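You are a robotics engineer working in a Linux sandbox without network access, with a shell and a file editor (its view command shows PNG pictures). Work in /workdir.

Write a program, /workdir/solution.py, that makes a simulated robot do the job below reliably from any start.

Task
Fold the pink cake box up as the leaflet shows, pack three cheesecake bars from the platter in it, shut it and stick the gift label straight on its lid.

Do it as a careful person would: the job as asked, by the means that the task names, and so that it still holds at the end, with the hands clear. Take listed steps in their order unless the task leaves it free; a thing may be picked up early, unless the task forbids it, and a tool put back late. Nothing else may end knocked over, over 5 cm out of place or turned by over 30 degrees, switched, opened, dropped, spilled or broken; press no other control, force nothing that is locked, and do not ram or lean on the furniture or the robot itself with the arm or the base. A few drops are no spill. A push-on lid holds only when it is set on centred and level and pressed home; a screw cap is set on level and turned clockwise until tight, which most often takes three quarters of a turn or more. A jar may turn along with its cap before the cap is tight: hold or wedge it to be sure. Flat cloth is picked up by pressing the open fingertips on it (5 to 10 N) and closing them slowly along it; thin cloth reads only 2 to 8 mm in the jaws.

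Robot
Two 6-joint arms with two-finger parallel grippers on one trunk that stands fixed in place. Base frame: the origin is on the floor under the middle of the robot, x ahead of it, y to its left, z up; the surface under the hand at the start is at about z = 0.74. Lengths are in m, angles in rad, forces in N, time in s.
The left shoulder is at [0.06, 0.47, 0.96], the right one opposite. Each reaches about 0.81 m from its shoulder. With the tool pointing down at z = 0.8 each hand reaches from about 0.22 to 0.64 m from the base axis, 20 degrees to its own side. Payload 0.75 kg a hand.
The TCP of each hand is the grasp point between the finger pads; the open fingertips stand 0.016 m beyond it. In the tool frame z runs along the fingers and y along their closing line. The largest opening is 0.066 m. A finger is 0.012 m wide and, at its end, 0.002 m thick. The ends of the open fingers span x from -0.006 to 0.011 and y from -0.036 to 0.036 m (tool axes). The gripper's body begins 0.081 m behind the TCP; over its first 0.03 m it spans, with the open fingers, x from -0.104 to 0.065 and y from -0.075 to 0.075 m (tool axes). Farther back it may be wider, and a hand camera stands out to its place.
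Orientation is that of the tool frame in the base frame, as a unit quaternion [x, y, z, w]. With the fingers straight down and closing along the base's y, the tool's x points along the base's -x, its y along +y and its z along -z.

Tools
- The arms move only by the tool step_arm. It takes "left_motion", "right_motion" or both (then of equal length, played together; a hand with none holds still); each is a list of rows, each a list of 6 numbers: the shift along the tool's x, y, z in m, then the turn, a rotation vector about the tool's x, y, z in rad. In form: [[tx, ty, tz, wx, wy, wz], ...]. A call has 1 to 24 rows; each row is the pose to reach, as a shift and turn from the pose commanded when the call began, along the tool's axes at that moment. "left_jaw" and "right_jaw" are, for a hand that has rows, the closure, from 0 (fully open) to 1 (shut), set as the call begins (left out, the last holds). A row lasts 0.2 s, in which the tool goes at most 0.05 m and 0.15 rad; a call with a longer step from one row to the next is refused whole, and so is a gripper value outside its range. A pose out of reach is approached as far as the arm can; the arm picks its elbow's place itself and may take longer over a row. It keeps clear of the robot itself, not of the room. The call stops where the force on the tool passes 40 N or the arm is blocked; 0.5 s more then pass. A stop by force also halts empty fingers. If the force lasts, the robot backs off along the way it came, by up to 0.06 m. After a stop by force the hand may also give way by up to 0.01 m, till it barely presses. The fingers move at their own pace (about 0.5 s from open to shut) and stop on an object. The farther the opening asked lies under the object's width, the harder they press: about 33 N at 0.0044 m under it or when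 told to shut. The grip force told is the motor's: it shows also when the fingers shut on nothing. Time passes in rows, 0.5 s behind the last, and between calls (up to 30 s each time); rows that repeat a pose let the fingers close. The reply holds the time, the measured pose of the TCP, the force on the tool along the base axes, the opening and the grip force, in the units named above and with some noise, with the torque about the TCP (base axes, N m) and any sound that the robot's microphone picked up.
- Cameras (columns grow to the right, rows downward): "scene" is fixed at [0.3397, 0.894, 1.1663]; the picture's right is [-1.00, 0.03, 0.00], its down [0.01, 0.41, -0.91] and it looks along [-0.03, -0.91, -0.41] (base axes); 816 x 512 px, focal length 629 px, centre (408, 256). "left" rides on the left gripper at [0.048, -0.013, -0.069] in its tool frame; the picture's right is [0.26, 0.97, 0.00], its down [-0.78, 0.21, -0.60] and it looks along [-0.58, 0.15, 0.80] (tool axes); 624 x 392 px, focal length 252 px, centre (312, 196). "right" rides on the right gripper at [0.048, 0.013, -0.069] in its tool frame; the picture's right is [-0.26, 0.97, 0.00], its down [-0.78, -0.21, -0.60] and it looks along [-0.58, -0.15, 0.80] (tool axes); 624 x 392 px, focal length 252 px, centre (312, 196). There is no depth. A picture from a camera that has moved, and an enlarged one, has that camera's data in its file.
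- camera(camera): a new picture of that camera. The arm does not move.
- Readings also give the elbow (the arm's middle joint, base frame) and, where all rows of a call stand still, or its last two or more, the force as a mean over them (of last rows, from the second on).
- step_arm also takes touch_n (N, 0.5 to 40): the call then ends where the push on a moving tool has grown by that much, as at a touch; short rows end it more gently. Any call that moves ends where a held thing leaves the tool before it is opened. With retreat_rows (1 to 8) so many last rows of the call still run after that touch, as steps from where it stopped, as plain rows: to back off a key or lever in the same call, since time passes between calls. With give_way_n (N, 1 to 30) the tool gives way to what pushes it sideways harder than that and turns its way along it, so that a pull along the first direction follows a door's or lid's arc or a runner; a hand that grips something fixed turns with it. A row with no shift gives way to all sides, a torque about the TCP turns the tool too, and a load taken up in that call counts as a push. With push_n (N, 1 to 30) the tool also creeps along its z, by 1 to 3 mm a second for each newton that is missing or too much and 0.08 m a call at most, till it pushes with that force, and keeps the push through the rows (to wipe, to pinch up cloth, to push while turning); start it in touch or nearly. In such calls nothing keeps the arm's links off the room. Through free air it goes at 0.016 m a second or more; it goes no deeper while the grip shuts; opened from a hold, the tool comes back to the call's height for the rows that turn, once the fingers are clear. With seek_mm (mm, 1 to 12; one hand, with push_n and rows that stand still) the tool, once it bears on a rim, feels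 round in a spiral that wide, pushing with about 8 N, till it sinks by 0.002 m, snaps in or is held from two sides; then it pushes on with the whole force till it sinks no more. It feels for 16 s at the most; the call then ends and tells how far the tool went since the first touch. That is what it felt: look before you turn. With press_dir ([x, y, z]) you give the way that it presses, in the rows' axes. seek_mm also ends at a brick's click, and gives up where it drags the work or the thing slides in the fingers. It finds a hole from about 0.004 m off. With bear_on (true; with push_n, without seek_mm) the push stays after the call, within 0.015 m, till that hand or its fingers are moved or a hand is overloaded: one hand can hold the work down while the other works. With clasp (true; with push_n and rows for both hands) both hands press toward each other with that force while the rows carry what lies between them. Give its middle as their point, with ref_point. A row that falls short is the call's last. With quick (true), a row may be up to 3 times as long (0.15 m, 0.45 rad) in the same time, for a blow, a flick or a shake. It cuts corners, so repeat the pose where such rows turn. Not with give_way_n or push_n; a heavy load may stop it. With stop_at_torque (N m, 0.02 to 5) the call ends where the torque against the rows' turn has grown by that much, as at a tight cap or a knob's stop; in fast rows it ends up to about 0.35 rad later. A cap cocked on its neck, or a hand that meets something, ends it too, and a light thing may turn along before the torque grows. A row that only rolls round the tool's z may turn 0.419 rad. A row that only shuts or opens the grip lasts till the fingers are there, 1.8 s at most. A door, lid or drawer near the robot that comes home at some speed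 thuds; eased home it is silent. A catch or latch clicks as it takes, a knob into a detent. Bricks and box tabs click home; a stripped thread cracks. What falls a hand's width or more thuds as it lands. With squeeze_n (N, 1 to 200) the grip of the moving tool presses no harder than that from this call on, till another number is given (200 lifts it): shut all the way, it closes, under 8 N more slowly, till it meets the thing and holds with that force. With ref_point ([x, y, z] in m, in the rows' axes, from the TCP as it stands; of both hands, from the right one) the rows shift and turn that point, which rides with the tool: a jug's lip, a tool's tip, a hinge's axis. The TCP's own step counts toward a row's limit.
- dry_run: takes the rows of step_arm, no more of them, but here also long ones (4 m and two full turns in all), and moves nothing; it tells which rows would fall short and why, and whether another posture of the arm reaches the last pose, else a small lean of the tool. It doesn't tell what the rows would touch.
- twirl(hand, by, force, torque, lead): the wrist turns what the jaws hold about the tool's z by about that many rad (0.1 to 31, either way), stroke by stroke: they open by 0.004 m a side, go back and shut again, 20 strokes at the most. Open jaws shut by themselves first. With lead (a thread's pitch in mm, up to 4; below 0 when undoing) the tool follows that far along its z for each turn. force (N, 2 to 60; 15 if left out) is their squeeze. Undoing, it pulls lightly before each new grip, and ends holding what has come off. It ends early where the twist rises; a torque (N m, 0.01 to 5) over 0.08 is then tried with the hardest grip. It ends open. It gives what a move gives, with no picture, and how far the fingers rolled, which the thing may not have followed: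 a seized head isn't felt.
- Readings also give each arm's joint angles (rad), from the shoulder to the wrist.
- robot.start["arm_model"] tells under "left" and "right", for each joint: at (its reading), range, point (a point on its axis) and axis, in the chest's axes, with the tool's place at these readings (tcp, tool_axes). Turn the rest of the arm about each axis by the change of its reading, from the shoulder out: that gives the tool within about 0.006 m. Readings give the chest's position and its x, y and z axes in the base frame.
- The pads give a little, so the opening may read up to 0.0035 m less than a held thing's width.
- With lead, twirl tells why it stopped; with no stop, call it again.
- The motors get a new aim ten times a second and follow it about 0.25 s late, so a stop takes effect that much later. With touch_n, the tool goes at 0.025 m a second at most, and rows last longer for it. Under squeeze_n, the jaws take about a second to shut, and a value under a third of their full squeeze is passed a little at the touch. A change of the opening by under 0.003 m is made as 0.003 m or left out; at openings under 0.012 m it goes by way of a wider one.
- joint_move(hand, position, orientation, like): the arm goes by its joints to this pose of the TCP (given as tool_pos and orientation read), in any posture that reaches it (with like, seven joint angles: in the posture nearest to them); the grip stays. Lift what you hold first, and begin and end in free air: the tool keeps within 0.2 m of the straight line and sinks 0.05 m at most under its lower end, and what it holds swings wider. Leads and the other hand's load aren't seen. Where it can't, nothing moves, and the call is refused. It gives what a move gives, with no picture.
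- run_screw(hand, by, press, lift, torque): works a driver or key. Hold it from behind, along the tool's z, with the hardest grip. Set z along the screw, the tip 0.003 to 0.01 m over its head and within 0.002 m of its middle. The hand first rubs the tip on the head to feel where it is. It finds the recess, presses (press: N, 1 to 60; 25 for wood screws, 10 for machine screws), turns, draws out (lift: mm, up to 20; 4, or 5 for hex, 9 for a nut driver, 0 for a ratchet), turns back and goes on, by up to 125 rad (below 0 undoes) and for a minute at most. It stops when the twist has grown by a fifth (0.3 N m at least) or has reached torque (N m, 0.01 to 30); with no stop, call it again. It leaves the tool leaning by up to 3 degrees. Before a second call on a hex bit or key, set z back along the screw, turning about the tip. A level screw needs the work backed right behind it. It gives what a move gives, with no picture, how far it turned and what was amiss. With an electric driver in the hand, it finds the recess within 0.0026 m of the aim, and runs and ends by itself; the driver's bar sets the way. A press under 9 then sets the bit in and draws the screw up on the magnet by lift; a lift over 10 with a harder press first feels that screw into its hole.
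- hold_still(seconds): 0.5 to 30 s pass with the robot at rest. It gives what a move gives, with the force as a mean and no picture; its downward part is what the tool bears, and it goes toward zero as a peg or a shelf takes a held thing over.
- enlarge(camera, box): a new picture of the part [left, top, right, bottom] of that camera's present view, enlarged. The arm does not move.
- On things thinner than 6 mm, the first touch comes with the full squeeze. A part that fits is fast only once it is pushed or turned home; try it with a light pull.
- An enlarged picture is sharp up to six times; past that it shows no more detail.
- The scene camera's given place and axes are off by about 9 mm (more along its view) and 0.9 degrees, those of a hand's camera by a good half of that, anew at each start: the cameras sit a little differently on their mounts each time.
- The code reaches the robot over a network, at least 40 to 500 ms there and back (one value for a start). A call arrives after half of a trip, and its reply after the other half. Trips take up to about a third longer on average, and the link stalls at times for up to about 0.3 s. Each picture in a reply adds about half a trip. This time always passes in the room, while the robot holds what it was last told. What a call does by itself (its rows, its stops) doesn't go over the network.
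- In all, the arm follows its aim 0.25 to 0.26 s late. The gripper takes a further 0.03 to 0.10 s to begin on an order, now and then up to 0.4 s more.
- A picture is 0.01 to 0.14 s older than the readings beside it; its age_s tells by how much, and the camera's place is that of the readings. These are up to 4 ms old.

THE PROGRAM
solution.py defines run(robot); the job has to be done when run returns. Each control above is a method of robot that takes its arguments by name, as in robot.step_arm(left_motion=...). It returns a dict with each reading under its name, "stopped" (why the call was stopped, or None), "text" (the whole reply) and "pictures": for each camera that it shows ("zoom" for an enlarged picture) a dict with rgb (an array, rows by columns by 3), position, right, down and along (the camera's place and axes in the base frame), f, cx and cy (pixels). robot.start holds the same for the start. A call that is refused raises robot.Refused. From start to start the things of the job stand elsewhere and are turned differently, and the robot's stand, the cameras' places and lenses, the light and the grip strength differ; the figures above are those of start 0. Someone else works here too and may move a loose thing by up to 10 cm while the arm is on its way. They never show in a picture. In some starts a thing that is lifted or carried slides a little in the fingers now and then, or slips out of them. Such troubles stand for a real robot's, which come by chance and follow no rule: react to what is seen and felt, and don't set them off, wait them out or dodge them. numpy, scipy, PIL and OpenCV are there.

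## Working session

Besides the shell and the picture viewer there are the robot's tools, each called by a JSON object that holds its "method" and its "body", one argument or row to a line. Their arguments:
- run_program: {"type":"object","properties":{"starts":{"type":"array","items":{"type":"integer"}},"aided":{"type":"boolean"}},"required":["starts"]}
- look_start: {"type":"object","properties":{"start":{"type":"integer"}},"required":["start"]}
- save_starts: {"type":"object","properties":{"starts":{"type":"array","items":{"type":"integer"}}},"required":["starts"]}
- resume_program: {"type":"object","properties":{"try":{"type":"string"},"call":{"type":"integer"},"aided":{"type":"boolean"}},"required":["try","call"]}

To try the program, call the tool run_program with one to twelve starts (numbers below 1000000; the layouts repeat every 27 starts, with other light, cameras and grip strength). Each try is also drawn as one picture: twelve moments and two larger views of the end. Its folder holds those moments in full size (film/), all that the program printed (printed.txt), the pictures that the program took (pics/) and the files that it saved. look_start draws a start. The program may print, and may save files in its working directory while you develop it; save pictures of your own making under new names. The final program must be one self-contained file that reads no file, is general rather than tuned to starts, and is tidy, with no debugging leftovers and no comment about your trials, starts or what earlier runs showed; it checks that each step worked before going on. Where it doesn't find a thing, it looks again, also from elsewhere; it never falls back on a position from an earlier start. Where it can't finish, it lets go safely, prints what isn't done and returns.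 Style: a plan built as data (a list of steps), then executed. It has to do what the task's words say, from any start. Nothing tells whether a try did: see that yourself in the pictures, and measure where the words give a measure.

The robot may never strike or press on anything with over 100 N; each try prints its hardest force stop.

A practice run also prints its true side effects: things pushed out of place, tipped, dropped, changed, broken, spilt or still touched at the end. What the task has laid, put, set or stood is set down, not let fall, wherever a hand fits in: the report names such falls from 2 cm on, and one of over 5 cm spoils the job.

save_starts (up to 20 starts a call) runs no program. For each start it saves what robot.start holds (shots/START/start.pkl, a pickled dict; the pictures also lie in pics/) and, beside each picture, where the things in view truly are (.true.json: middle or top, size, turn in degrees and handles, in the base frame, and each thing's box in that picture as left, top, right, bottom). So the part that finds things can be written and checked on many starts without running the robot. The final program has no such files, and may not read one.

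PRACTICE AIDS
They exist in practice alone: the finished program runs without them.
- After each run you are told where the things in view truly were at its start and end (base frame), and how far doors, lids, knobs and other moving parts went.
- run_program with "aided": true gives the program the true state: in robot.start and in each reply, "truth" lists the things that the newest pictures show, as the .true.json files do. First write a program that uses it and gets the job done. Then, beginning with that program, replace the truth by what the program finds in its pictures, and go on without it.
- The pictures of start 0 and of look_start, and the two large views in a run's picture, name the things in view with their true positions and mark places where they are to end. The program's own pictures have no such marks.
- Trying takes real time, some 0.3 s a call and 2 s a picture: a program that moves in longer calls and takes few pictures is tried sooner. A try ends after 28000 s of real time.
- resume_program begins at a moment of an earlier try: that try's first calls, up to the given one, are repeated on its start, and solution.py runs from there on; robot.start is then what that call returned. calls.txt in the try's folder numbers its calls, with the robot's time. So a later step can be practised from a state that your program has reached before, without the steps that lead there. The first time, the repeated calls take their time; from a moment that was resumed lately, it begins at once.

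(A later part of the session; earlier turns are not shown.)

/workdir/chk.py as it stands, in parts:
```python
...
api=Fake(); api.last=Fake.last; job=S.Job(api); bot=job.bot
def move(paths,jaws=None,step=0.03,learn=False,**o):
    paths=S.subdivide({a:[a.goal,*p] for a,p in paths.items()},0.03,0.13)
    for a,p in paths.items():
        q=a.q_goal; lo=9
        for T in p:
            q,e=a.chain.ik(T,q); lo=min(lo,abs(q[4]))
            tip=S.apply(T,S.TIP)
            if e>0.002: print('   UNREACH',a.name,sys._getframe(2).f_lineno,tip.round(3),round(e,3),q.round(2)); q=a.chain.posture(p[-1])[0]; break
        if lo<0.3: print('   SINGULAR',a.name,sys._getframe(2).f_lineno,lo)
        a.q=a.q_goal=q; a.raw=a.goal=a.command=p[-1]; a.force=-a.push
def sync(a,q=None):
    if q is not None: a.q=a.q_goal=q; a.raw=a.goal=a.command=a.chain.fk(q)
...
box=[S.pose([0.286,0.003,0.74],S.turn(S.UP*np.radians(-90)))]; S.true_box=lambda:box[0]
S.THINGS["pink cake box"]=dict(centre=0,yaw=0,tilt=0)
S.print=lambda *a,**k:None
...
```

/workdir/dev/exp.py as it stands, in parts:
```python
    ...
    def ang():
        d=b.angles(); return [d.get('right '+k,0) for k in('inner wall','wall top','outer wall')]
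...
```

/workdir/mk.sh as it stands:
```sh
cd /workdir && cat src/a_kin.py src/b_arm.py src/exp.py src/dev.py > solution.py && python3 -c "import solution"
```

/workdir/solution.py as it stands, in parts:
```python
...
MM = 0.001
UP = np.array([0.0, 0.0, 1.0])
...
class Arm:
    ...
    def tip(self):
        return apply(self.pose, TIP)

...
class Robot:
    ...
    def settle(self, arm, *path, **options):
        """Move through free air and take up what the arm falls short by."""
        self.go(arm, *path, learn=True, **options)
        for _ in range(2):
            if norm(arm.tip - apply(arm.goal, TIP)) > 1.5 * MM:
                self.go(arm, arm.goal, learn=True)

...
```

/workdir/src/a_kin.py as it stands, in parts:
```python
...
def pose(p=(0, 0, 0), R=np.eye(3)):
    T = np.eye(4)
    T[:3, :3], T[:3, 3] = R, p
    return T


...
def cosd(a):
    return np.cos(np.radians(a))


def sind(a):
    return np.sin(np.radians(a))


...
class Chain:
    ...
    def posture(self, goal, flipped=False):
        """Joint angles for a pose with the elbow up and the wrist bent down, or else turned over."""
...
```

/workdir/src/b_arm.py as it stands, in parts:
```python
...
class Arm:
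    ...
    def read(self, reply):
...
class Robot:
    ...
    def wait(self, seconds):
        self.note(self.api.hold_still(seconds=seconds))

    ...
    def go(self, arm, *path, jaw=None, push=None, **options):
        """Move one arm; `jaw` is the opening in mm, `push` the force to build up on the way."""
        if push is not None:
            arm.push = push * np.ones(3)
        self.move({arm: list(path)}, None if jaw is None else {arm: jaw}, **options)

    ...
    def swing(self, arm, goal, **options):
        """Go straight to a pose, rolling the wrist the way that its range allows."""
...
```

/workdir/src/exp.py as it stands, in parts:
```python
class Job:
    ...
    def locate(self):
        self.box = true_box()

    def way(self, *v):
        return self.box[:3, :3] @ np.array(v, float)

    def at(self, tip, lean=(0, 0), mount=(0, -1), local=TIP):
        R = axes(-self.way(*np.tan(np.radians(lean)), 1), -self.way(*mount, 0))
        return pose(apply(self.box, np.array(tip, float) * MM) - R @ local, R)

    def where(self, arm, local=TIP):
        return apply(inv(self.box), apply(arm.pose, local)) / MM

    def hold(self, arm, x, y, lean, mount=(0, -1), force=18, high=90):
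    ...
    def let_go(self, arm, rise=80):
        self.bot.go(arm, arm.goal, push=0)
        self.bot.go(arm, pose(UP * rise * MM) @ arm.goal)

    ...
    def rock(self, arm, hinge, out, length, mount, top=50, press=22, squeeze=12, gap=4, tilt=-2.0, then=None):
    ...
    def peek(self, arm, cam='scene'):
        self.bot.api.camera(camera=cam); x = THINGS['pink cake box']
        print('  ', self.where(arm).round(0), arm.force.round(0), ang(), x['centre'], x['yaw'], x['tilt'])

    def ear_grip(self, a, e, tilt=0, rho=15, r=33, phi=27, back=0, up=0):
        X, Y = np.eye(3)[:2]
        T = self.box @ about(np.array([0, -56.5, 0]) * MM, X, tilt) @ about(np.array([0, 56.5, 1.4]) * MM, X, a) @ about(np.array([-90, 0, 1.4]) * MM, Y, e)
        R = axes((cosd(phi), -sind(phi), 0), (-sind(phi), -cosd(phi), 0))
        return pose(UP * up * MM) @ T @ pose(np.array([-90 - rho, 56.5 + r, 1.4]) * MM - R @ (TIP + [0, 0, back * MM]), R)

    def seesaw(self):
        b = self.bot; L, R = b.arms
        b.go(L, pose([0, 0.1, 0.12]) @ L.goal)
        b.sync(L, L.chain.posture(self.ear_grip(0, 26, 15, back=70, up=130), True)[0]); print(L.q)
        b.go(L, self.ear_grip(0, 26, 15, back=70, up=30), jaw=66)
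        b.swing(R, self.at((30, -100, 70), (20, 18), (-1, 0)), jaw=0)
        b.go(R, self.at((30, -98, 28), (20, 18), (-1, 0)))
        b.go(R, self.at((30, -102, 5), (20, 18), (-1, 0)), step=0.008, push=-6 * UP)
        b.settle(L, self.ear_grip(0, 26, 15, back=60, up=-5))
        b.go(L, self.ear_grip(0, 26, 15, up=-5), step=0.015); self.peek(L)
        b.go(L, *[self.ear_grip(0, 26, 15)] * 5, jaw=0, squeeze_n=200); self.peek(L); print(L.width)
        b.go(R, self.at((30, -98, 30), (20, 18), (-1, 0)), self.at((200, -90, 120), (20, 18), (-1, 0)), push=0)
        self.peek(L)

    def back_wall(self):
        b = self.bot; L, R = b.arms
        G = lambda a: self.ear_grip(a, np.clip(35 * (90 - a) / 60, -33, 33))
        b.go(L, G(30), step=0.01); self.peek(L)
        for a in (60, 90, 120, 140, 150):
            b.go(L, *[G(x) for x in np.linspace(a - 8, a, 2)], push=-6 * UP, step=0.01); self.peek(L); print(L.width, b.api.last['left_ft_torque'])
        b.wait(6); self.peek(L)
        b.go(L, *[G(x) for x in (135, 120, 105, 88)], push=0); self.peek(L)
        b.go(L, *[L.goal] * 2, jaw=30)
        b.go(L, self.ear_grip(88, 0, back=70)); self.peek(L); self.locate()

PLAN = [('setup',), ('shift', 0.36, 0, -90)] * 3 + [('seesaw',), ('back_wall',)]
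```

{"method": "resume_program", "body": {
  "try": "runs/028_start5",
  "call": 87,
  "aided": true
}}

```text
start 5: the program crashed; ended at 164 s after 20 calls; force stops 0; side effects: cakebox left back ear is still touched; picture: runs/033_start5/film.png
truly, at the start (base frame, m): pink cake box middle [0.286, 0.003, 0.741], turned -90.0 degrees; cheesecake bar middle [0.465, 0.371, 0.758], turned 20.0 degrees; pink cake box inside top [0.29, 0.003, 0.743], turned -90.0 degrees; cheesecake bar middle [0.493, 0.299, 0.758], turned 25.0 degrees; cheesecake bar middle [0.436, 0.444, 0.758], turned 24.0 degrees; gift label middle [0.562, -0.331, 0.815], turned -124.0 degrees; platter middle [0.465, 0.371, 0.743], turned 22.0 degrees; pink cake box right outer wall middle [0.287, -0.122, 0.741], turned to -0.0 degrees (shut 90.0, open 0.0); pink cake box right wall top middle [0.287, -0.157, 0.741], turned to 0.0 degrees (shut 90.0, open 0.0); pink cake box right front ear middle [0.2, -0.112, 0.741], turned to -0.0 degrees (shut 90.0, open 0.0); pink cake box front wall middle [0.199, 0.003, 0.741], turned to -0.0 degrees (shut 90.0, open 0.0); pink cake box right back ear middle [0.373, -0.111, 0.741], turned to 0.0 degrees (shut 90.0, open 0.0); pink cake box back wall middle [0.374, 0.004, 0.741], turned to -0.0 degrees (shut 90.0, open 0.0); pink cake box right inner wall middle [0.287, -0.191, 0.741], turned to 0.0 degrees (shut 90.0, open 0.0); pink cake box right lid wing middle [0.462, -0.101, 0.741], turned to 0.0 degrees (shut 90.0, open 0.0); pink cake box left outer wall middle [0.286, 0.128, 0.741], turned to -0.0 degrees (shut 90.0, open 0.0)
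truly, at the end (base frame, m): pink cake box middle [0.358, 0.001, 0.742], turned -88.0 degrees; cheesecake bar middle [0.465, 0.371, 0.758], turned 20.0 degrees; pink cake box inside top [0.362, 0.002, 0.743], turned -88.0 degrees; gift label middle [0.562, -0.331, 0.815], turned -124.0 degrees; pink cake box left back ear middle [0.42, 0.118, 0.771], turned to 16.8 degrees (shut 90.0, open 0.0); pink cake box left outer wall middle [0.353, 0.126, 0.742], turned to 0.3 degrees (shut 90.0, open 0.0); pink cake box left lid wing middle [0.474, 0.111, 0.841], turned to 0.1 degrees (shut 90.0, open 0.0); pink cake box left wall top middle [0.352, 0.161, 0.742], turned to -0.2 degrees (shut 90.0, open 0.0); pink cake box left inner wall middle [0.351, 0.195, 0.742], turned to 0.1 degrees (shut 90.0, open 0.0); pink cake box back wall middle [0.431, 0.004, 0.768], turned to 58.0 degrees (shut 90.0, open 0.0); pink cake box lid middle [0.478, 0.006, 0.841], turned to -0.8 degrees (shut 90.0, open 0.0); pink cake box right front ear middle [0.278, -0.117, 0.752], turned to 0.1 degrees (shut 90.0, open 0.0); pink cake box left front ear middle [0.269, 0.113, 0.752], turned to 0.0 degrees (shut 90.0, open 0.0); pink cake box right inner wall middle [0.365, -0.193, 0.742], turned to 0.2 degrees (shut 90.0, open 0.0); pink cake box right wall top middle [0.364, -0.158, 0.742], turned to -0.2 degrees (shut 90.0, open 0.0); pink cake box right outer wall middle [0.363, -0.123, 0.742], turned to 0.1 degrees (shut 90.0, open 0.0)
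truly, parts that move: pink cake box right outer wall turns from 90 (shut) to 0 (open) degrees: -0 at the start, -0 to 0.8 on the way, 0.1 at the end; pink cake box right wall top turns from 90 (shut) to 0 (open) degrees: 0 at the start, -0.2 to 0 on the way, -0.2 at the end; pink cake box right front ear turns from 90 (shut) to 0 (open) degrees: -0 at the start, -0 to 0.1 on the way, 0.1 at the end; pink cake box front wall turns from 90 (shut) to 0 (open) degrees: -0 at the start, -0 to 52.3 on the way, 13.4 at the end; pink cake box right back ear turns from 90 (shut) to 0 (open) degrees: 0 at the start, 0 to 0.1 on the way, 0.1 at the end; pink cake box back wall turns from 90 (shut) to 0 (open) degrees: -0 at the start, -0.6 to 58 on the way, 58 at the end; pink cake box right inner wall turns from 90 (shut) to 0 (open) degrees: 0 at the start, 0 to 0.2 on the way, 0.2 at the end; pink cake box right lid wing turns from 90 (shut) to 0 (open) degrees: 0 at the start, 0 to 0 on the way, 0 at the end
resume /workdir/ck/136.90_0.3669_0.2735.pkl /workdir/ck/136.90_0.3671_0.2736.pkl
[ 0.288  0.609  1.386 -2.087 -1.456  2.69 ]
   [-103.   78.   40.] [-2.  2.  1.] FW=15 [0.356, -0.002, 0.757] -88.0 15
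   [-102.   78.   41.] [ 3. -2. -0.] FW=13 LBE=25 [0.357, -0.001, 0.755] -88.0 14
0.0019
   [-102.   77.   42.] [ 2. -1. -1.] LBE=25 [0.357, -0.001, 0.755] -88.0 14
== call 103 t=160 next 7:back_wall | LBE=25 | ([0.357, -0.001, 0.755], -88.0, 14)
   [-103.   77.   24.] [ 1. -0.  2.] BW=27 LBE=32 [0.361, -0.001, 0.743] -88.0 1
   [-106.   64.   28.] [1. 0. 1.] BW=58 LBE=17 [0.358, 0.001, 0.742] -88.0 0
Traceback (most recent call last):
  File "solution.py", line 448, in run
    getattr(job, name)(*args)
    ~~~~~~~~~~~~~~~~~~^^^^^^^
  File "solution.py", line 387, in back_wall
    b.go(L, *[G(x) for x in np.linspace(a - 8, a, 2)], push=-6 * UP, step=0.01); self.peek(L); print(L.width, b.api.last['left_ft_torque'])
                                                                                                              ~~~~~~~~~~^^^^^^^^^^^^^^^^^^
KeyError: 'left_ft_torque'
```

```bash
cd /workdir; python3 - <<'E'
s=open('src/exp.py').read()
s=s.replace("; print(L.width, b.api.last['left_ft_torque'])","; print(L.width)")
s=s.replace("self.ear_grip(0, 26, 15","self.ear_grip(0, 20, 30")
s=s.replace("self.at((30, -100, 70), (20, 18)","self.at((30, -92, 80), (20, 18)").replace("b.go(R, self.at((30, -98, 28), (20, 18), (-1, 0)))\n        b.go(R, self.at((30, -102, 5), (20, 18), (-1, 0)), step","b.go(R, self.at((30, -88, 42), (20, 18), (-1, 0)))\n        b.go(R, self.at((30, -97, 25), (20, 18), (-1, 0)), self.at((30, -102, 5), (20, 18), (-1, 0)), step")
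s=s.replace("b.go(R, self.at((30, -98, 30), (20, 18), (-1, 0)), self.at((200, -90, 120), (20, 18), (-1, 0)), push=0)","b.go(R, self.at((30, -100, 50), (20, 5), (-1, 0)), self.at((220, -90, 140), (20, 5), (-1, 0)), push=0)")
s=s.replace("b.go(L, G(30), step=0.01)","b.go(L, G(45), step=0.01)")
i=s.index("PLAN = [")
s=s[:i]+'''    def front2(self):
        self.rock(self.bot.right, (45, -56.5), (0, -1), 56.6, (-1, 0), 50)

    def front_push(self):
        b = self.bot; L, R = b.arms
        b.go(L, pose([0, 0.1, 0.15]) @ L.goal)
        b.sync(L, L.chain.posture(self.at((-220, 0, 200), (-30, -10), (0, -1)))[0])
        self.hold(L, -135, 25, (-30, -15), (0, -1), force=28)
        arc = lambda a, r, ly: self.at((0, -56.5 - r * cosd(a), 1 + r * sind(a)), (25, ly), (0, -1))
        b.swing(R, self.at((0, -125, 90), (25, 5), (0, -1)), jaw=0)
        b.go(R, self.at((0, -122, 12), (25, 5), (0, -1))); self.peek(R)
        for p in ([arc(20, 50, 5), arc(35, 45, 0)], [arc(50, 48, -10), arc(65, 50, -15), arc(85, 52, -20)], [arc(100, 52, -20), arc(115, 52, -20)], [arc(130, 52, -20), arc(140, 52, -20)], [arc(148, 52, -20)]):
            b.go(R, *p, step=0.008); self.peek(R)
        b.wait(6); self.peek(R)
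        b.go(R, *[arc(a, 52, -20) for a in (130, 110, 90, 70)], arc(70, 110, -10), step=0.015)
        self.peek(R); self.locate()

PLAN = [('setup',), ('shift', 0.36, 0, -90)] * 3 + [('front2',), ('seesaw',), ('back_wall',), ('front_push',)]
'''
open('src/exp.py','w').write(s)
E
sh mk.sh; python3 chk.py | tail -6
```

```text
   SINGULAR left 300 0.2271920780092613
   SINGULAR right 405 0.2989000512670084
   SINGULAR right 405 0.2994896299888801
   SINGULAR right 405 0.27979725438048114
   SINGULAR right 405 0.27030070592300054
   SINGULAR right 407 0.289561278360249
```

{"method": "resume_program", "body": {
  "try": "runs/028_start5",
  "call": 87,
  "aided": true
}}

```text
start 5: the program crashed; ended at 221 s after 53 calls; force stops 0; side effects: none; picture: runs/034_start5/film.png
truly, at the start (base frame, m): pink cake box middle [0.286, 0.003, 0.741], turned -90.0 degrees; cheesecake bar middle [0.465, 0.371, 0.758], turned 20.0 degrees; pink cake box inside top [0.29, 0.003, 0.743], turned -90.0 degrees; cheesecake bar middle [0.493, 0.299, 0.758], turned 25.0 degrees; cheesecake bar middle [0.436, 0.444, 0.758], turned 24.0 degrees; gift label middle [0.562, -0.331, 0.815], turned -124.0 degrees; platter middle [0.465, 0.371, 0.743], turned 22.0 degrees; pink cake box right outer wall middle [0.287, -0.122, 0.741], turned to -0.0 degrees (shut 90.0, open 0.0); pink cake box right wall top middle [0.287, -0.157, 0.741], turned to 0.0 degrees (shut 90.0, open 0.0); pink cake box right front ear middle [0.2, -0.112, 0.741], turned to -0.0 degrees (shut 90.0, open 0.0); pink cake box front wall middle [0.199, 0.003, 0.741], turned to -0.0 degrees (shut 90.0, open 0.0); pink cake box right back ear middle [0.373, -0.111, 0.741], turned to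 0.0 degrees (shut 90.0, open 0.0); pink cake box back wall middle [0.374, 0.004, 0.741], turned to -0.0 degrees (shut 90.0, open 0.0); pink cake box right inner wall middle [0.287, -0.191, 0.741], turned to 0.0 degrees (shut 90.0, open 0.0); pink cake box right lid wing middle [0.462, -0.101, 0.741], turned to 0.0 degrees (shut 90.0, open 0.0); pink cake box left outer wall middle [0.286, 0.128, 0.741], turned to -0.0 degrees (shut 90.0, open 0.0)
truly, at the end (base frame, m): pink cake box middle [0.378, -0.006, 0.741], turned -80.0 degrees; pink cake box inside top [0.382, -0.006, 0.743], turned -80.0 degrees; gift label middle [0.562, -0.331, 0.815], turned -124.0 degrees; pink cake box left lid wing middle [0.426, 0.109, 0.859], turned to 0.1 degrees (shut 90.0, open 0.0); pink cake box left back ear middle [0.42, 0.118, 0.771], turned to -8.7 degrees (shut 90.0, open 0.0); pink cake box left wall top middle [0.35, 0.151, 0.742], turned to 1.1 degrees (shut 90.0, open 0.0); pink cake box left outer wall middle [0.356, 0.117, 0.742], turned to 0.6 degrees (shut 90.0, open 0.0); pink cake box left inner wall middle [0.344, 0.185, 0.744], turned to 0.9 degrees (shut 90.0, open 0.0); pink cake box left front ear middle [0.278, 0.093, 0.759], turned to 0.0 degrees (shut 90.0, open 0.0); pink cake box lid middle [0.445, 0.005, 0.859], turned to -0.5 degrees (shut 90.0, open 0.0); pink cake box back wall middle [0.437, 0.004, 0.773], turned to 84.7 degrees (shut 90.0, open 0.0); pink cake box right front ear middle [0.318, -0.134, 0.759], turned to 0.0 degrees (shut 90.0, open 0.0); pink cake box tuck flap middle [0.453, 0.007, 0.941], turned to 0.1 degrees (shut 90.0, open 0.0); pink cake box front wall middle [0.297, -0.021, 0.759], turned to 35.2 degrees (shut 90.0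, open 0.0); pink cake box right inner wall middle [0.412, -0.198, 0.742], turned to 0.0 degrees (shut 90.0, open 0.0); pink cake box right wall top middle [0.406, -0.164, 0.742], turned to -0.1 degrees (shut 90.0, open 0.0)
truly, parts that move: pink cake box right outer wall turns from 90 (shut) to 0 (open) degrees: -0 at the start, -0 to 0.7 on the way, 0.1 at the end; pink cake box right wall top turns from 90 (shut) to 0 (open) degrees: 0 at the start, -0.2 to 0 on the way, -0.1 at the end; pink cake box right front ear turns from 90 (shut) to 0 (open) degrees: -0 at the start, -0 to 0.1 on the way, 0 at the end; pink cake box front wall turns from 90 (shut) to 0 (open) degrees: -0 at the start, -0 to 80.8 on the way, 35.2 at the end; pink cake box right back ear turns from 90 (shut) to 0 (open) degrees: 0 at the start, -9.3 to 0.1 on the way, -9.3 at the end; pink cake box back wall turns from 90 (shut) to 0 (open) degrees: -0 at the start, -0.3 to 146 on the way, 84.7 at the end; pink cake box right inner wall turns from 90 (shut) to 0 (open) degrees: 0 at the start, 0 to 0.2 on the way, 0 at the end; pink cake box right lid wing turns from 90 (shut) to 0 (open) degrees: 0 at the start, 0 to 0.1 on the way, 0.1 at the end
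[-3.  1.  1.] FW=25 [0.353, -0.002, 0.766] -88.0 25
   [-101.   66.   78.] [ 2. -2.  1.] FW=30 LBE=18 [0.351, -0.002, 0.77] -88.0 30
0.0019
   [-101.   66.   79.] [ 1. -1. -2.] LBE=18 [0.351, -0.002, 0.771] -88.0 30
== call 117 t=187 next 8:back_wall | LBE=18 | ([0.351, -0.002, 0.771], -88.0, 30)
   [-102.   75.   34.] [-0.  0.  4.] BW=41 LBE=24 [0.362, -0.002, 0.744] -87.0 3
   [-105.   68.   31.] [ 2. -1.  2.] BW=58 FW=35 LBE=16 [0.36, 0.001, 0.741] -87.0 0
0.0019
   [-106.   57.   34.] [-1. -0.  7.] BW=88 FW=35 [0.36, 0.002, 0.743] -88.0 1
0.0019
   [-104.   44.   32.] [0. 1. 5.] BW=120 FW=35 LBE=-16 [0.359, 0.003, 0.741] -89.0 0
0.0018
   [-104.   36.   28.] [ 1. -0.  4.] BW=139 FW=35 LBE=-28 [0.359, 0.002, 0.741] -89.0 0
0.0019
   [-102.   35.   27.] [ 2. -0.  5.] BW=144 FW=35 LBE=-30 [0.358, 0.002, 0.742] -90.0 0
0.0025
   [-102.   33.   27.] [ 2. -2.  1.] BW=146 FW=35 LBE=-30 [0.354, 0.002, 0.742] -91.0 1
   [-105.   59.   36.] [-1.  0.  1.] BW=87 FW=35 LBE=-7 LOW=3 [0.378, -0.008, 0.753] -80.0 5
   [-167.   61.   68.] [ 1. -1. -2.] BW=85 LBE=-9 [0.378, -0.006, 0.741] -80.0 0
== call 137 t=213 next 9:front_push | BW=85 LBE=-9 | ([0.378, -0.006, 0.741], -80.0, 0)
Traceback (most recent call last):
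  File "solution.py", line 465, in run
    getattr(job, name)(*args)
    ~~~~~~~~~~~~~~~~~~^^^^^^^
  File "solution.py", line 400, in front_push
    self.hold(L, -135, 25, (-30, -15), (0, -1), force=28)
    ~~~~~~~~~^^^^^^^^^^^^^^^^^^^^^^^^^^^^^^^^^^^^^^^^^^^^
  File "solution.py", line 298, in hold
    b.settle(arm, self.at((x, y, 15), lean, mount))
    ~~~~~~~~^^^^^^^^^^^^^^^^^^^^^^^^^^^^^^^^^^^^^^^
  File "solution.py", line 254, in settle
    self.go(arm, *path, learn=True, **options)
    ~~~~~~~^^^^^^^^^^^^^^^^^^^^^^^^^^^^^^^^^^^
  File "solution.py", line 250, in go
    self.move({arm: list(path)}, None if jaw is None else {arm: jaw}, **options)
    ~~~~~~~~~^^^^^^^^^^^^^^^^^^^^^^^^^^^^^^^^^^^^^^^^^^^^^^^^^^^^^^^^^^^^^^^^^^^
  File "solution.py", line 225, in move
    plans = {arm: arm.lead(path) for arm, path in paths.items()}
                  ~~~~~~~~^^^^^^
  File "solution.py", line 175, in lead
    raise Trouble(f'the {self.name} arm cannot reach {T[:3, 3].round(3)}')
<run_path>.Trouble: the left arm cannot reach [0.371 0.137 0.793]
```

View /workdir/runs/034_start5/film.png

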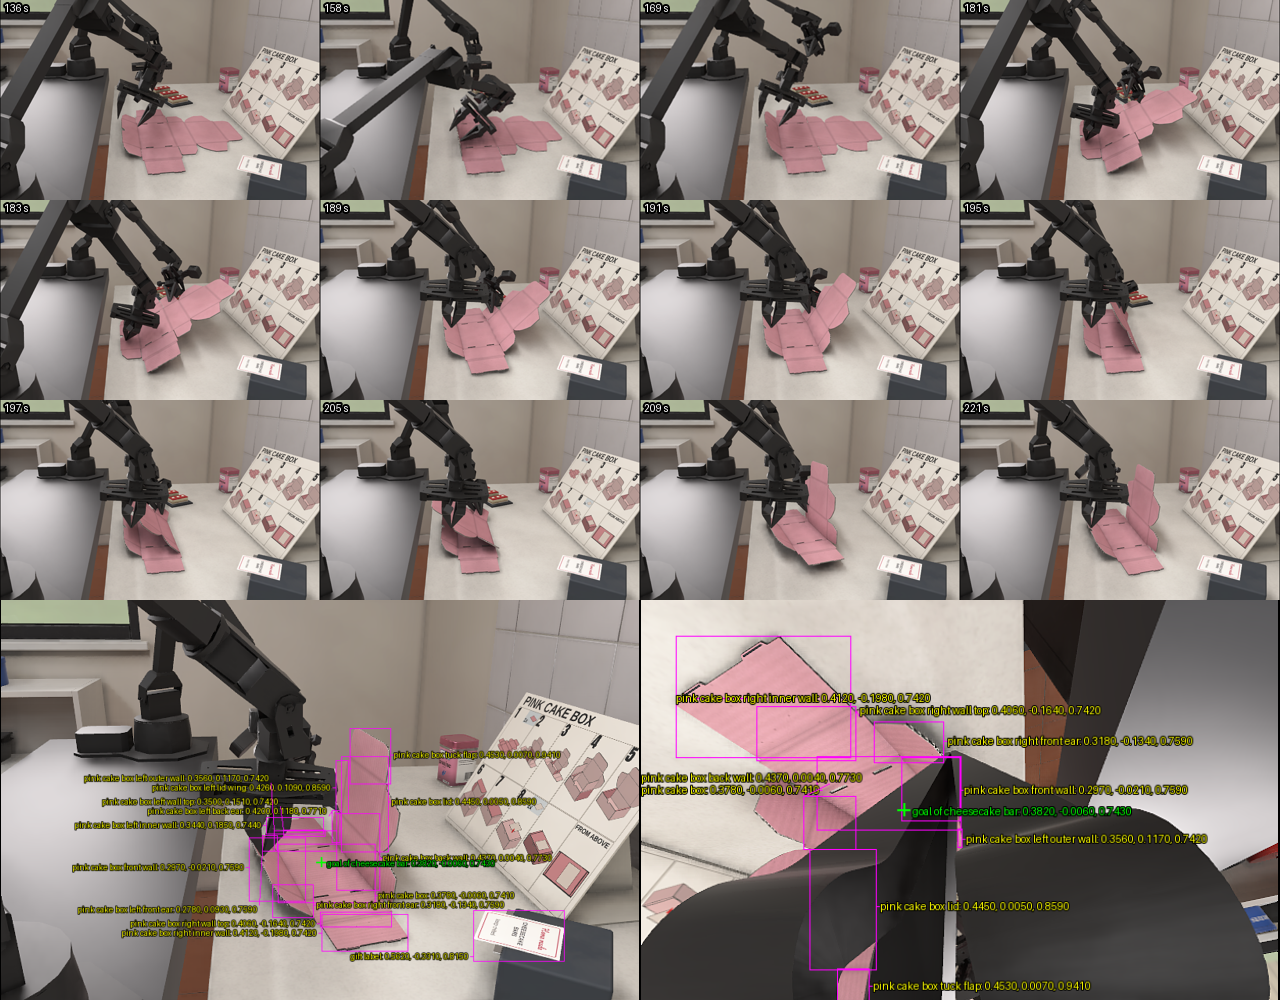

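```bash
cd /workdir; python3 - <<'E'
import json,glob,numpy as np,cv2
im=np.full((900,1400,3),255,np.uint8)
def corners(t,size=None):
    c=np.array(t['centre'][:2]); s=np.array((size or t['size'])[:2])/2; a=np.radians(t['yaw']); R=np.array([[np.cos(a),-np.sin(a)],[np.sin(a),np.cos(a)]])
    return c+np.array([[1,1],[1,-1],[-1,-1],[-1,1]])*s@R.T
P=lambda p:np.c_[700-p[:,1]*1000,900-p[:,0]*1000].astype(np.int32)
for n in range(14):
    T={}
    for f in glob.glob(f'shots/{n}/pics/*.true.json'):
        d=json.load(open(f)); d=d['things'] if isinstance(d,dict) else d
        for t in d: T[t['name']]=t
    o=[n]
    for k,t in T.items():
        if 'cake box' in k and k!='pink cake box' or 'bar' in k or 'centre' not in t or 'size' not in t: continue
        c=corners(t); col={'platter':(0,0,255),'label feeder':(255,0,0),'gift label':(255,200,0),'pink cake box':(200,200,200)}.get(k,(0,150,0))
        cv2.polylines(im,[P(c)],True,col,1); cv2.putText(im,str(n),tuple(P(c.mean(0)[None])[0]),0,0.45,col)
        if k=='platter': o.append('P y>%.3f x %.2f-%.2f'%(c[:,1].min(),c[:,0].min(),c[:,0].max()))
        elif k=='label feeder': o.append('F y<%.3f x %.2f-%.2f'%(c[:,1].max(),c[:,0].min(),c[:,0].max()))
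        elif k=='gift label': o.append('L y<%.3f x %.2f'%(c[:,1].max(),c[:,0].min()))
        elif k!='pink cake box': o.append('%s %.2f,%.2f'%(k[:8],*t['centre'][:2]))
    print(*o,sep=' | ')
for x0,x1,y0,y1 in ((-58,58,-226,226),(-120,229,-141,141),(229,285,-78,78)):
    cv2.polylines(im,[P(np.array([[x0,y0],[x0,y1],[x1,y1],[x1,y0]])/1000+[0.36,0])],True,(200,0,200),2)
cv2.imwrite('/tmp/m.png',im)
E
```

```text
0 | L y<-0.229 x 0.38 | P y>0.263 x 0.22-0.47
1 | L y<-0.222 x 0.41
2 | L y<-0.312 x 0.37 | F y<-0.269 x 0.38-0.54 | P y>0.362 x 0.21-0.46 | lid 0.73,-0.45 | stonewar 0.73,-0.45
3 | L y<-0.302 x 0.37
4 | L y<-0.233 x 0.44
5 | L y<-0.277 x 0.51 | P y>0.241 x 0.37-0.56
6 | L y<-0.335 x 0.37
7 | L y<-0.220 x 0.56 | P y>0.262 x 0.42-0.68
8 | L y<-0.307 x 0.49
9 | L y<-0.249 x 0.38
10 | L y<-0.344 x 0.24
11 | L y<-0.356 x 0.35
12 | L y<-0.272 x 0.51 | P y>0.263 x 0.27-0.42
13 | L y<-0.220 x 0.40 | P y>0.250 x 0.29-0.54
```

View /tmp/m.png

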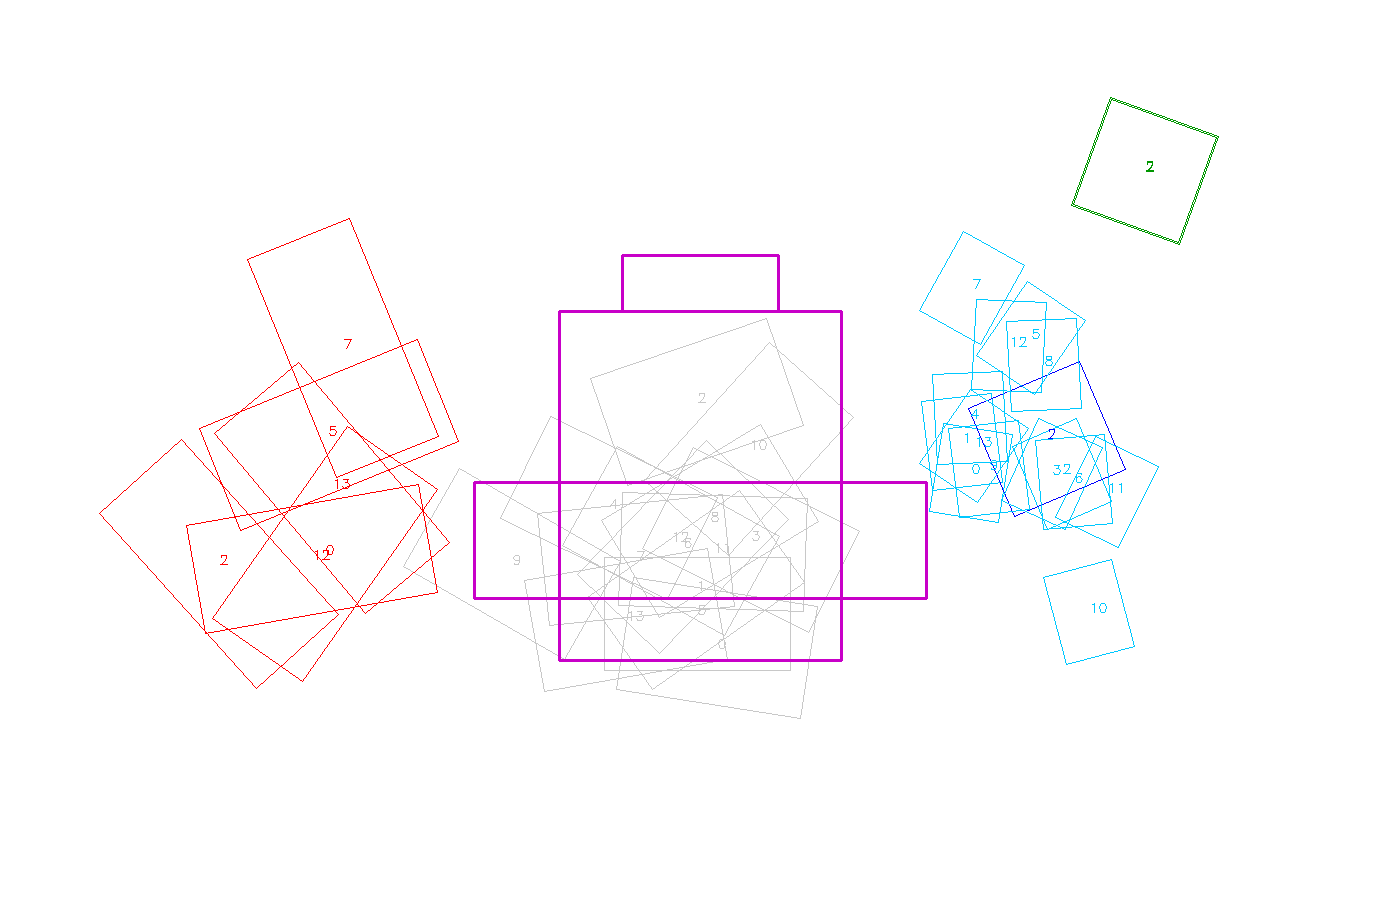

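```bash
cd /workdir; python3 - <<'E'
s=open('src/exp.py').read()
s=s.replace("rho=15, r=33, phi=27","rho=15, r=33, phi=30")
s=s.replace('''for x in (135, 120, 105, 88)], push=0); self.peek(L)
        b.go(L, *[L.goal] * 2, jaw=30)
        b.go(L, self.ear_grip(88, 0, back=70)); self.peek(L); self.locate()''','''for x in (135, 120, 108)], self.ear_grip(90, -12))
        b.go(L, L.goal, push=-3 * UP); self.peek(L)
        b.go(L, *[L.goal] * 2, jaw=30, push=0)
        b.go(L, self.ear_grip(90, -12, back=70)); self.peek(L); self.locate()
        b.go(L, pose([0, 0.1, 0.15]) @ L.goal)
        b.sync(L, L.chain.posture(self.at((-220, -50, 200), (0, 0), (0, -1)))[0])''')
s=s.replace('''        for a in (60, 90, 120, 140, 150):
            b.go(L, *[G(x) for x in np.linspace(a - 8, a, 2)], push=-6 * UP, step=0.01); self.peek(L); print(L.width)
''','''        b.go(L, *[G(x) for x in range(60, 151, 10)], push=-7 * UP, step=0.01)
''')
i=s.index("    def front_push(")
s=s[:i]+'''    def hands(self, s):
        b = self.bot
        return (b.right, b.left) if s > 0 else (b.left, b.right)

    def on(self, s, tip, lean=(0, 0), mount=(0, -1), inner=0):
        T = self.at((s * tip[0], *tip[1:]), (s * lean[0], lean[1]), (s * mount[0], mount[1]))
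        return pose(T[:3, 1] * np.sign(T[:3, 1] @ self.way(s, 0, 0)) * inner / 2 * MM) @ T

    def side_rock(self, s, top=45):
        self.rock(self.hands(s)[0], (s * 163.2, -10), (s, 0), 61, (0, -1), top)

    def front_push(self):
        b = self.bot; L, R = b.arms
        self.hold(R, 178, 10, (0, 0), (1, 0), force=28)
        arc = lambda a, r, ly: self.at((35, -56.5 - r * cosd(a), 1 + r * sind(a)), (-15, ly), (0, -1))
        b.swing(L, self.at((35, -125, 90), (-15, 5), (0, -1)), jaw=0)
        b.go(L, self.at((35, -124, 16), (-15, 5), (0, -1))); self.peek(L)
        for p in ([arc(25, 58, 5), arc(40, 52, 0)], [arc(55, 50, -5), arc(70, 50, -10), arc(85, 52, -12)], [arc(100, 52, -12), arc(115, 52, -12)], [arc(130, 52, -12), arc(140, 52, -12)], [arc(146, 52, -12)]):
            b.go(L, *p, step=0.008); self.peek(L)
        b.wait(6); self.peek(L)
        b.go(L, *[arc(a, 52, -12) for a in (130, 110, 90, 70)], arc(65, 60, -10), arc(75, 110, -10), step=0.015)
        self.peek(L); self.locate()

    def ears(self, s):
        b = self.bot; arm, other = self.hands(s)
        def front(e, z=33, rho=37):
            off = 13 * abs(cosd(e)) + 9 * abs(sind(e))
            return self.on(s, (90 + rho * cosd(e) + off * sind(e), -56.5 + rho * sind(e) - off * cosd(e), z))
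        b.swing(arm, front(-25, 90), jaw=0); b.settle(arm, front(-25))
        b.go(arm, *[front(e) for e in range(0, 151, 15)], step=0.012); b.wait(6); self.peek(arm)
        b.go(arm, *[front(e) for e in (130, 110, 90, 65)], front(65, 100)); self.peek(arm)
        low = lambda *tip: self.on(s, tip, (48, 0), (-1, 0))
        b.swing(arm, low(200, 20, 100)); b.go(arm, low(190, 90, 80)); b.settle(arm, low(133, 90, 30))
        b.go(arm, low(133, 55, 30), low(128, 35, 30), low(112, 17, 30), step=0.012); b.wait(4); self.peek(arm)
        b.go(arm, low(130, 35, 30), low(165, 40, 50), low(190, 0, 100)); self.peek(arm)
        def back(e, z=33, rho=39):
            off = 8 * abs(cosd(e)) + 9 * abs(sind(e))
            return self.on(s, (90 + rho * cosd(e) + off * sind(e), 56.5 - rho * sind(e) + off * cosd(e), z), (0, -27))
        b.swing(arm, self.on(s, (175, 0, 100), (0, -27))); b.go(arm, self.on(s, (175, 35, 45), (0, -27))); b.settle(arm, self.on(s, (150, 38, 33), (0, -27)))
        b.go(arm, *[back(e) for e in range(45, 151, 15)], step=0.012); b.wait(6); self.peek(arm)
        b.go(arm, *[back(e) for e in (130, 110, 90, 70)], self.on(s, (150, 20, 60), (0, -20)), self.on(s, (200, -10, 100))); self.peek(arm)
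        self.locate()

    def roll(self, s):
        b = self.bot; arm, other = self.hands(s)
        if s < 0:
            self.let_go(other, 90); self.hold(other, 65, -12, (8, 0), (0, -1), force=20)
        P = lambda x, z, w=0: self.on(s, (x, -10, z), inner=w)
        b.swing(arm, P(236, 60), jaw=0); b.settle(arm, P(236, 6))
        for p, w in (([(226, 8), (214, 24), (204, 44)], 0), ([(174, 78), (150, 92)], 0), ([(112, 101)], 22), ([(95, 101)], 44), ([(72, 97), (55, 84), (46, 71)], 64), ([(47, 48)], 58), ([(58, 31)], 42), ([(70, 24)], 27)):
            b.go(arm, *[P(*x, w) for x in p], jaw=w, step=0.01); self.peek(arm)
        b.go(arm, *[P(90, 22)] * 5, jaw=0, squeeze_n=200); self.peek(arm); print(arm.width)
        b.go(arm, *[arm.goal] * 3, jaw=30); self.peek(arm)

PLAN = [('setup',), ('shift', 0.36, 0, -90)] * 3 + [('front2',), ('side_rock', -1), ('seesaw',), ('back_wall',), ('front_push',), ('ears', -1), ('roll', -1)]
'''
s=s.replace("print('  ', self.where(arm).round(0), arm.force.round(0), ang(), x['centre'], x['yaw'], x['tilt'])","print('  ', *self.where(arm).round().astype(int), 'F', *arm.force.round().astype(int), ang(), '|', *(np.array(x['centre']) * 1000).round().astype(int), int(x['yaw']), x['tilt'])")
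open('src/exp.py','w').write(s)
s=open('chk.py').read()
s=s.replace("centre=0,","centre=[0,0,0],").replace("sys._getframe(2).f_lineno","line()").replace("def move(","""def line():
    f=sys._getframe(2)
    while f.f_code.co_name in ('go','swing','settle','move'): f=f.f_back
    return open('solution.py').read().split('\\n')[f.f_lineno-1].strip()[:70]
def move(""")
open('chk.py','w').write(s)
E
sh mk.sh; python3 chk.py | tail -n +7 | uniq | cut -c1-200
```

```text
front2 []
side_rock [-1]
seesaw []
back_wall []
front_push []
ears [-1]
roll [-1]
```

```bash
cd /workdir; ls; cat mk.sh; wc -l src/*; cat src/a_kin.py
```

```text
chk.py
ck
dev
lay.py
mk.sh
mont.py
pics
runs
shots
solution.py
src
start0
cd /workdir && cat src/a_kin.py src/b_arm.py src/exp.py src/dev.py > solution.py && python3 -c "import solution"
  117 src/a_kin.py
  152 src/b_arm.py
   56 src/dev.py
  183 src/exp.py
  508 total
import cv2
import numpy as np
from scipy.optimize import least_squares
from scipy.spatial.transform import Rotation

MM = 0.001
UP = np.array([0.0, 0.0, 1.0])
inv = np.linalg.inv
norm = np.linalg.norm


def unit(v):
    return np.asarray(v, float) / norm(v)


def turn(vector):
    """Rotation matrix of a rotation vector."""
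    return cv2.Rodrigues(np.asarray(vector, float))[0]


def turn_of(R):
    """Rotation vector of a rotation matrix."""
    return Rotation.from_matrix(R).as_rotvec()


def pose(p=(0, 0, 0), R=np.eye(3)):
    T = np.eye(4)
    T[:3, :3], T[:3, 3] = R, p
    return T


def apply(T, points):
    return np.asarray(points, float) @ T[:3, :3].T + T[:3, 3]


def about(point, axis, degrees):
    """The motion that turns about a line."""
    R = turn(np.asarray(axis, float) * np.radians(degrees))
    return pose(np.asarray(point, float) - R @ point, R)


def blend(A, B, t):
    R = A[:3, :3] @ turn(t * turn_of(A[:3, :3].T @ B[:3, :3]))
    return pose(A[:3, 3] + t * (B[:3, 3] - A[:3, 3]), R)


def axes(z, x):
    """Right-handed axes with this z and an x as near as can be to the given one."""
    z = unit(z)
    x = unit(np.asarray(x, float) - z * np.dot(x, z))
    return np.column_stack([x, np.cross(z, x), z])


def cosd(a):
    return np.cos(np.radians(a))


def sind(a):
    return np.sin(np.radians(a))


def wrap(degrees, period=360):
    return (degrees + period / 2) % period - period / 2


JOINTS = [0, 1, 3, 4, 5, 6]


class Chain:
    """Kinematics of one arm."""

    def __init__(self, model, chest):
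        self.at = np.array(model['at'])[JOINTS]
        self.range = np.array(model['range'])[JOINTS]
        self.points = apply(chest, np.array(model['point'])[JOINTS])
        self.axes = np.array([unit(chest[:3, :3] @ model['axis'][j]) for j in JOINTS])
        R = Rotation.from_matrix(np.array(model['tool_axes']).T).as_matrix()
        self.tool = chest @ pose(model['tcp'], R)

    def forward(self, q):
        """Tool pose and Jacobian."""
        T, points, lines = np.eye(4), [], []
        for p, a, angle in zip(self.points, self.axes, q - self.at):
            points.append(apply(T, p))
            lines.append(T[:3, :3] @ a)
            R = turn(a * angle)
            T = T @ pose(p - R @ p, R)
        T = T @ self.tool
        lines = np.array(lines)
        return T, np.vstack([np.cross(lines, T[:3, 3] - points).T, lines.T])

    def fk(self, q):
        return self.forward(q)[0]

    def ik(self, goal, q, free=False):
        """Joint angles near q for a pose, and by how much they miss it."""
        for _ in range(40):
            T, J = self.forward(q)
            miss = np.r_[goal[:3, 3] - T[:3, 3], turn_of(goal[:3, :3] @ T[:3, :3].T)]
            if np.abs(miss).max() < 1e-5:
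                break
            step = np.linalg.solve(J.T @ J + 1e-5 * np.eye(6), J.T @ miss)
            q = q + step * min(1, 0.4 / np.abs(step).max())
            q = q if free else np.clip(q, *self.range.T)
        return q, norm(miss[:3]) + 0.1 * norm(miss[3:])

    def posture(self, goal, flipped=False):
        """Joint angles for a pose with the elbow up and the wrist bent down, or else turned over."""
        out = goal[:3, 3] - 0.2 * goal[:3, 2] - self.points[1]
        q = np.array([np.arctan2(out[1], out[0]) * self.axes[0, 2], 0.4, 1.2, 0, 1.4, 0])
        T, J = self.forward(q)
        level = turn(np.cross(goal[:3, 2], T[:3, 2])) @ goal[:3, 0]
        q[5] = np.arctan2(level @ T[:3, 1], level @ T[:3, 0]) * (J[3:, 5] @ T[:3, 2])
        q = self.ik(goal, q, free=True)[0]
        if flipped:
            q[3:] = q[3] + np.pi, -q[4], q[5] + np.pi
        return self.ik(goal, np.clip(wrap(q, 2 * np.pi), *self.range.T))
```

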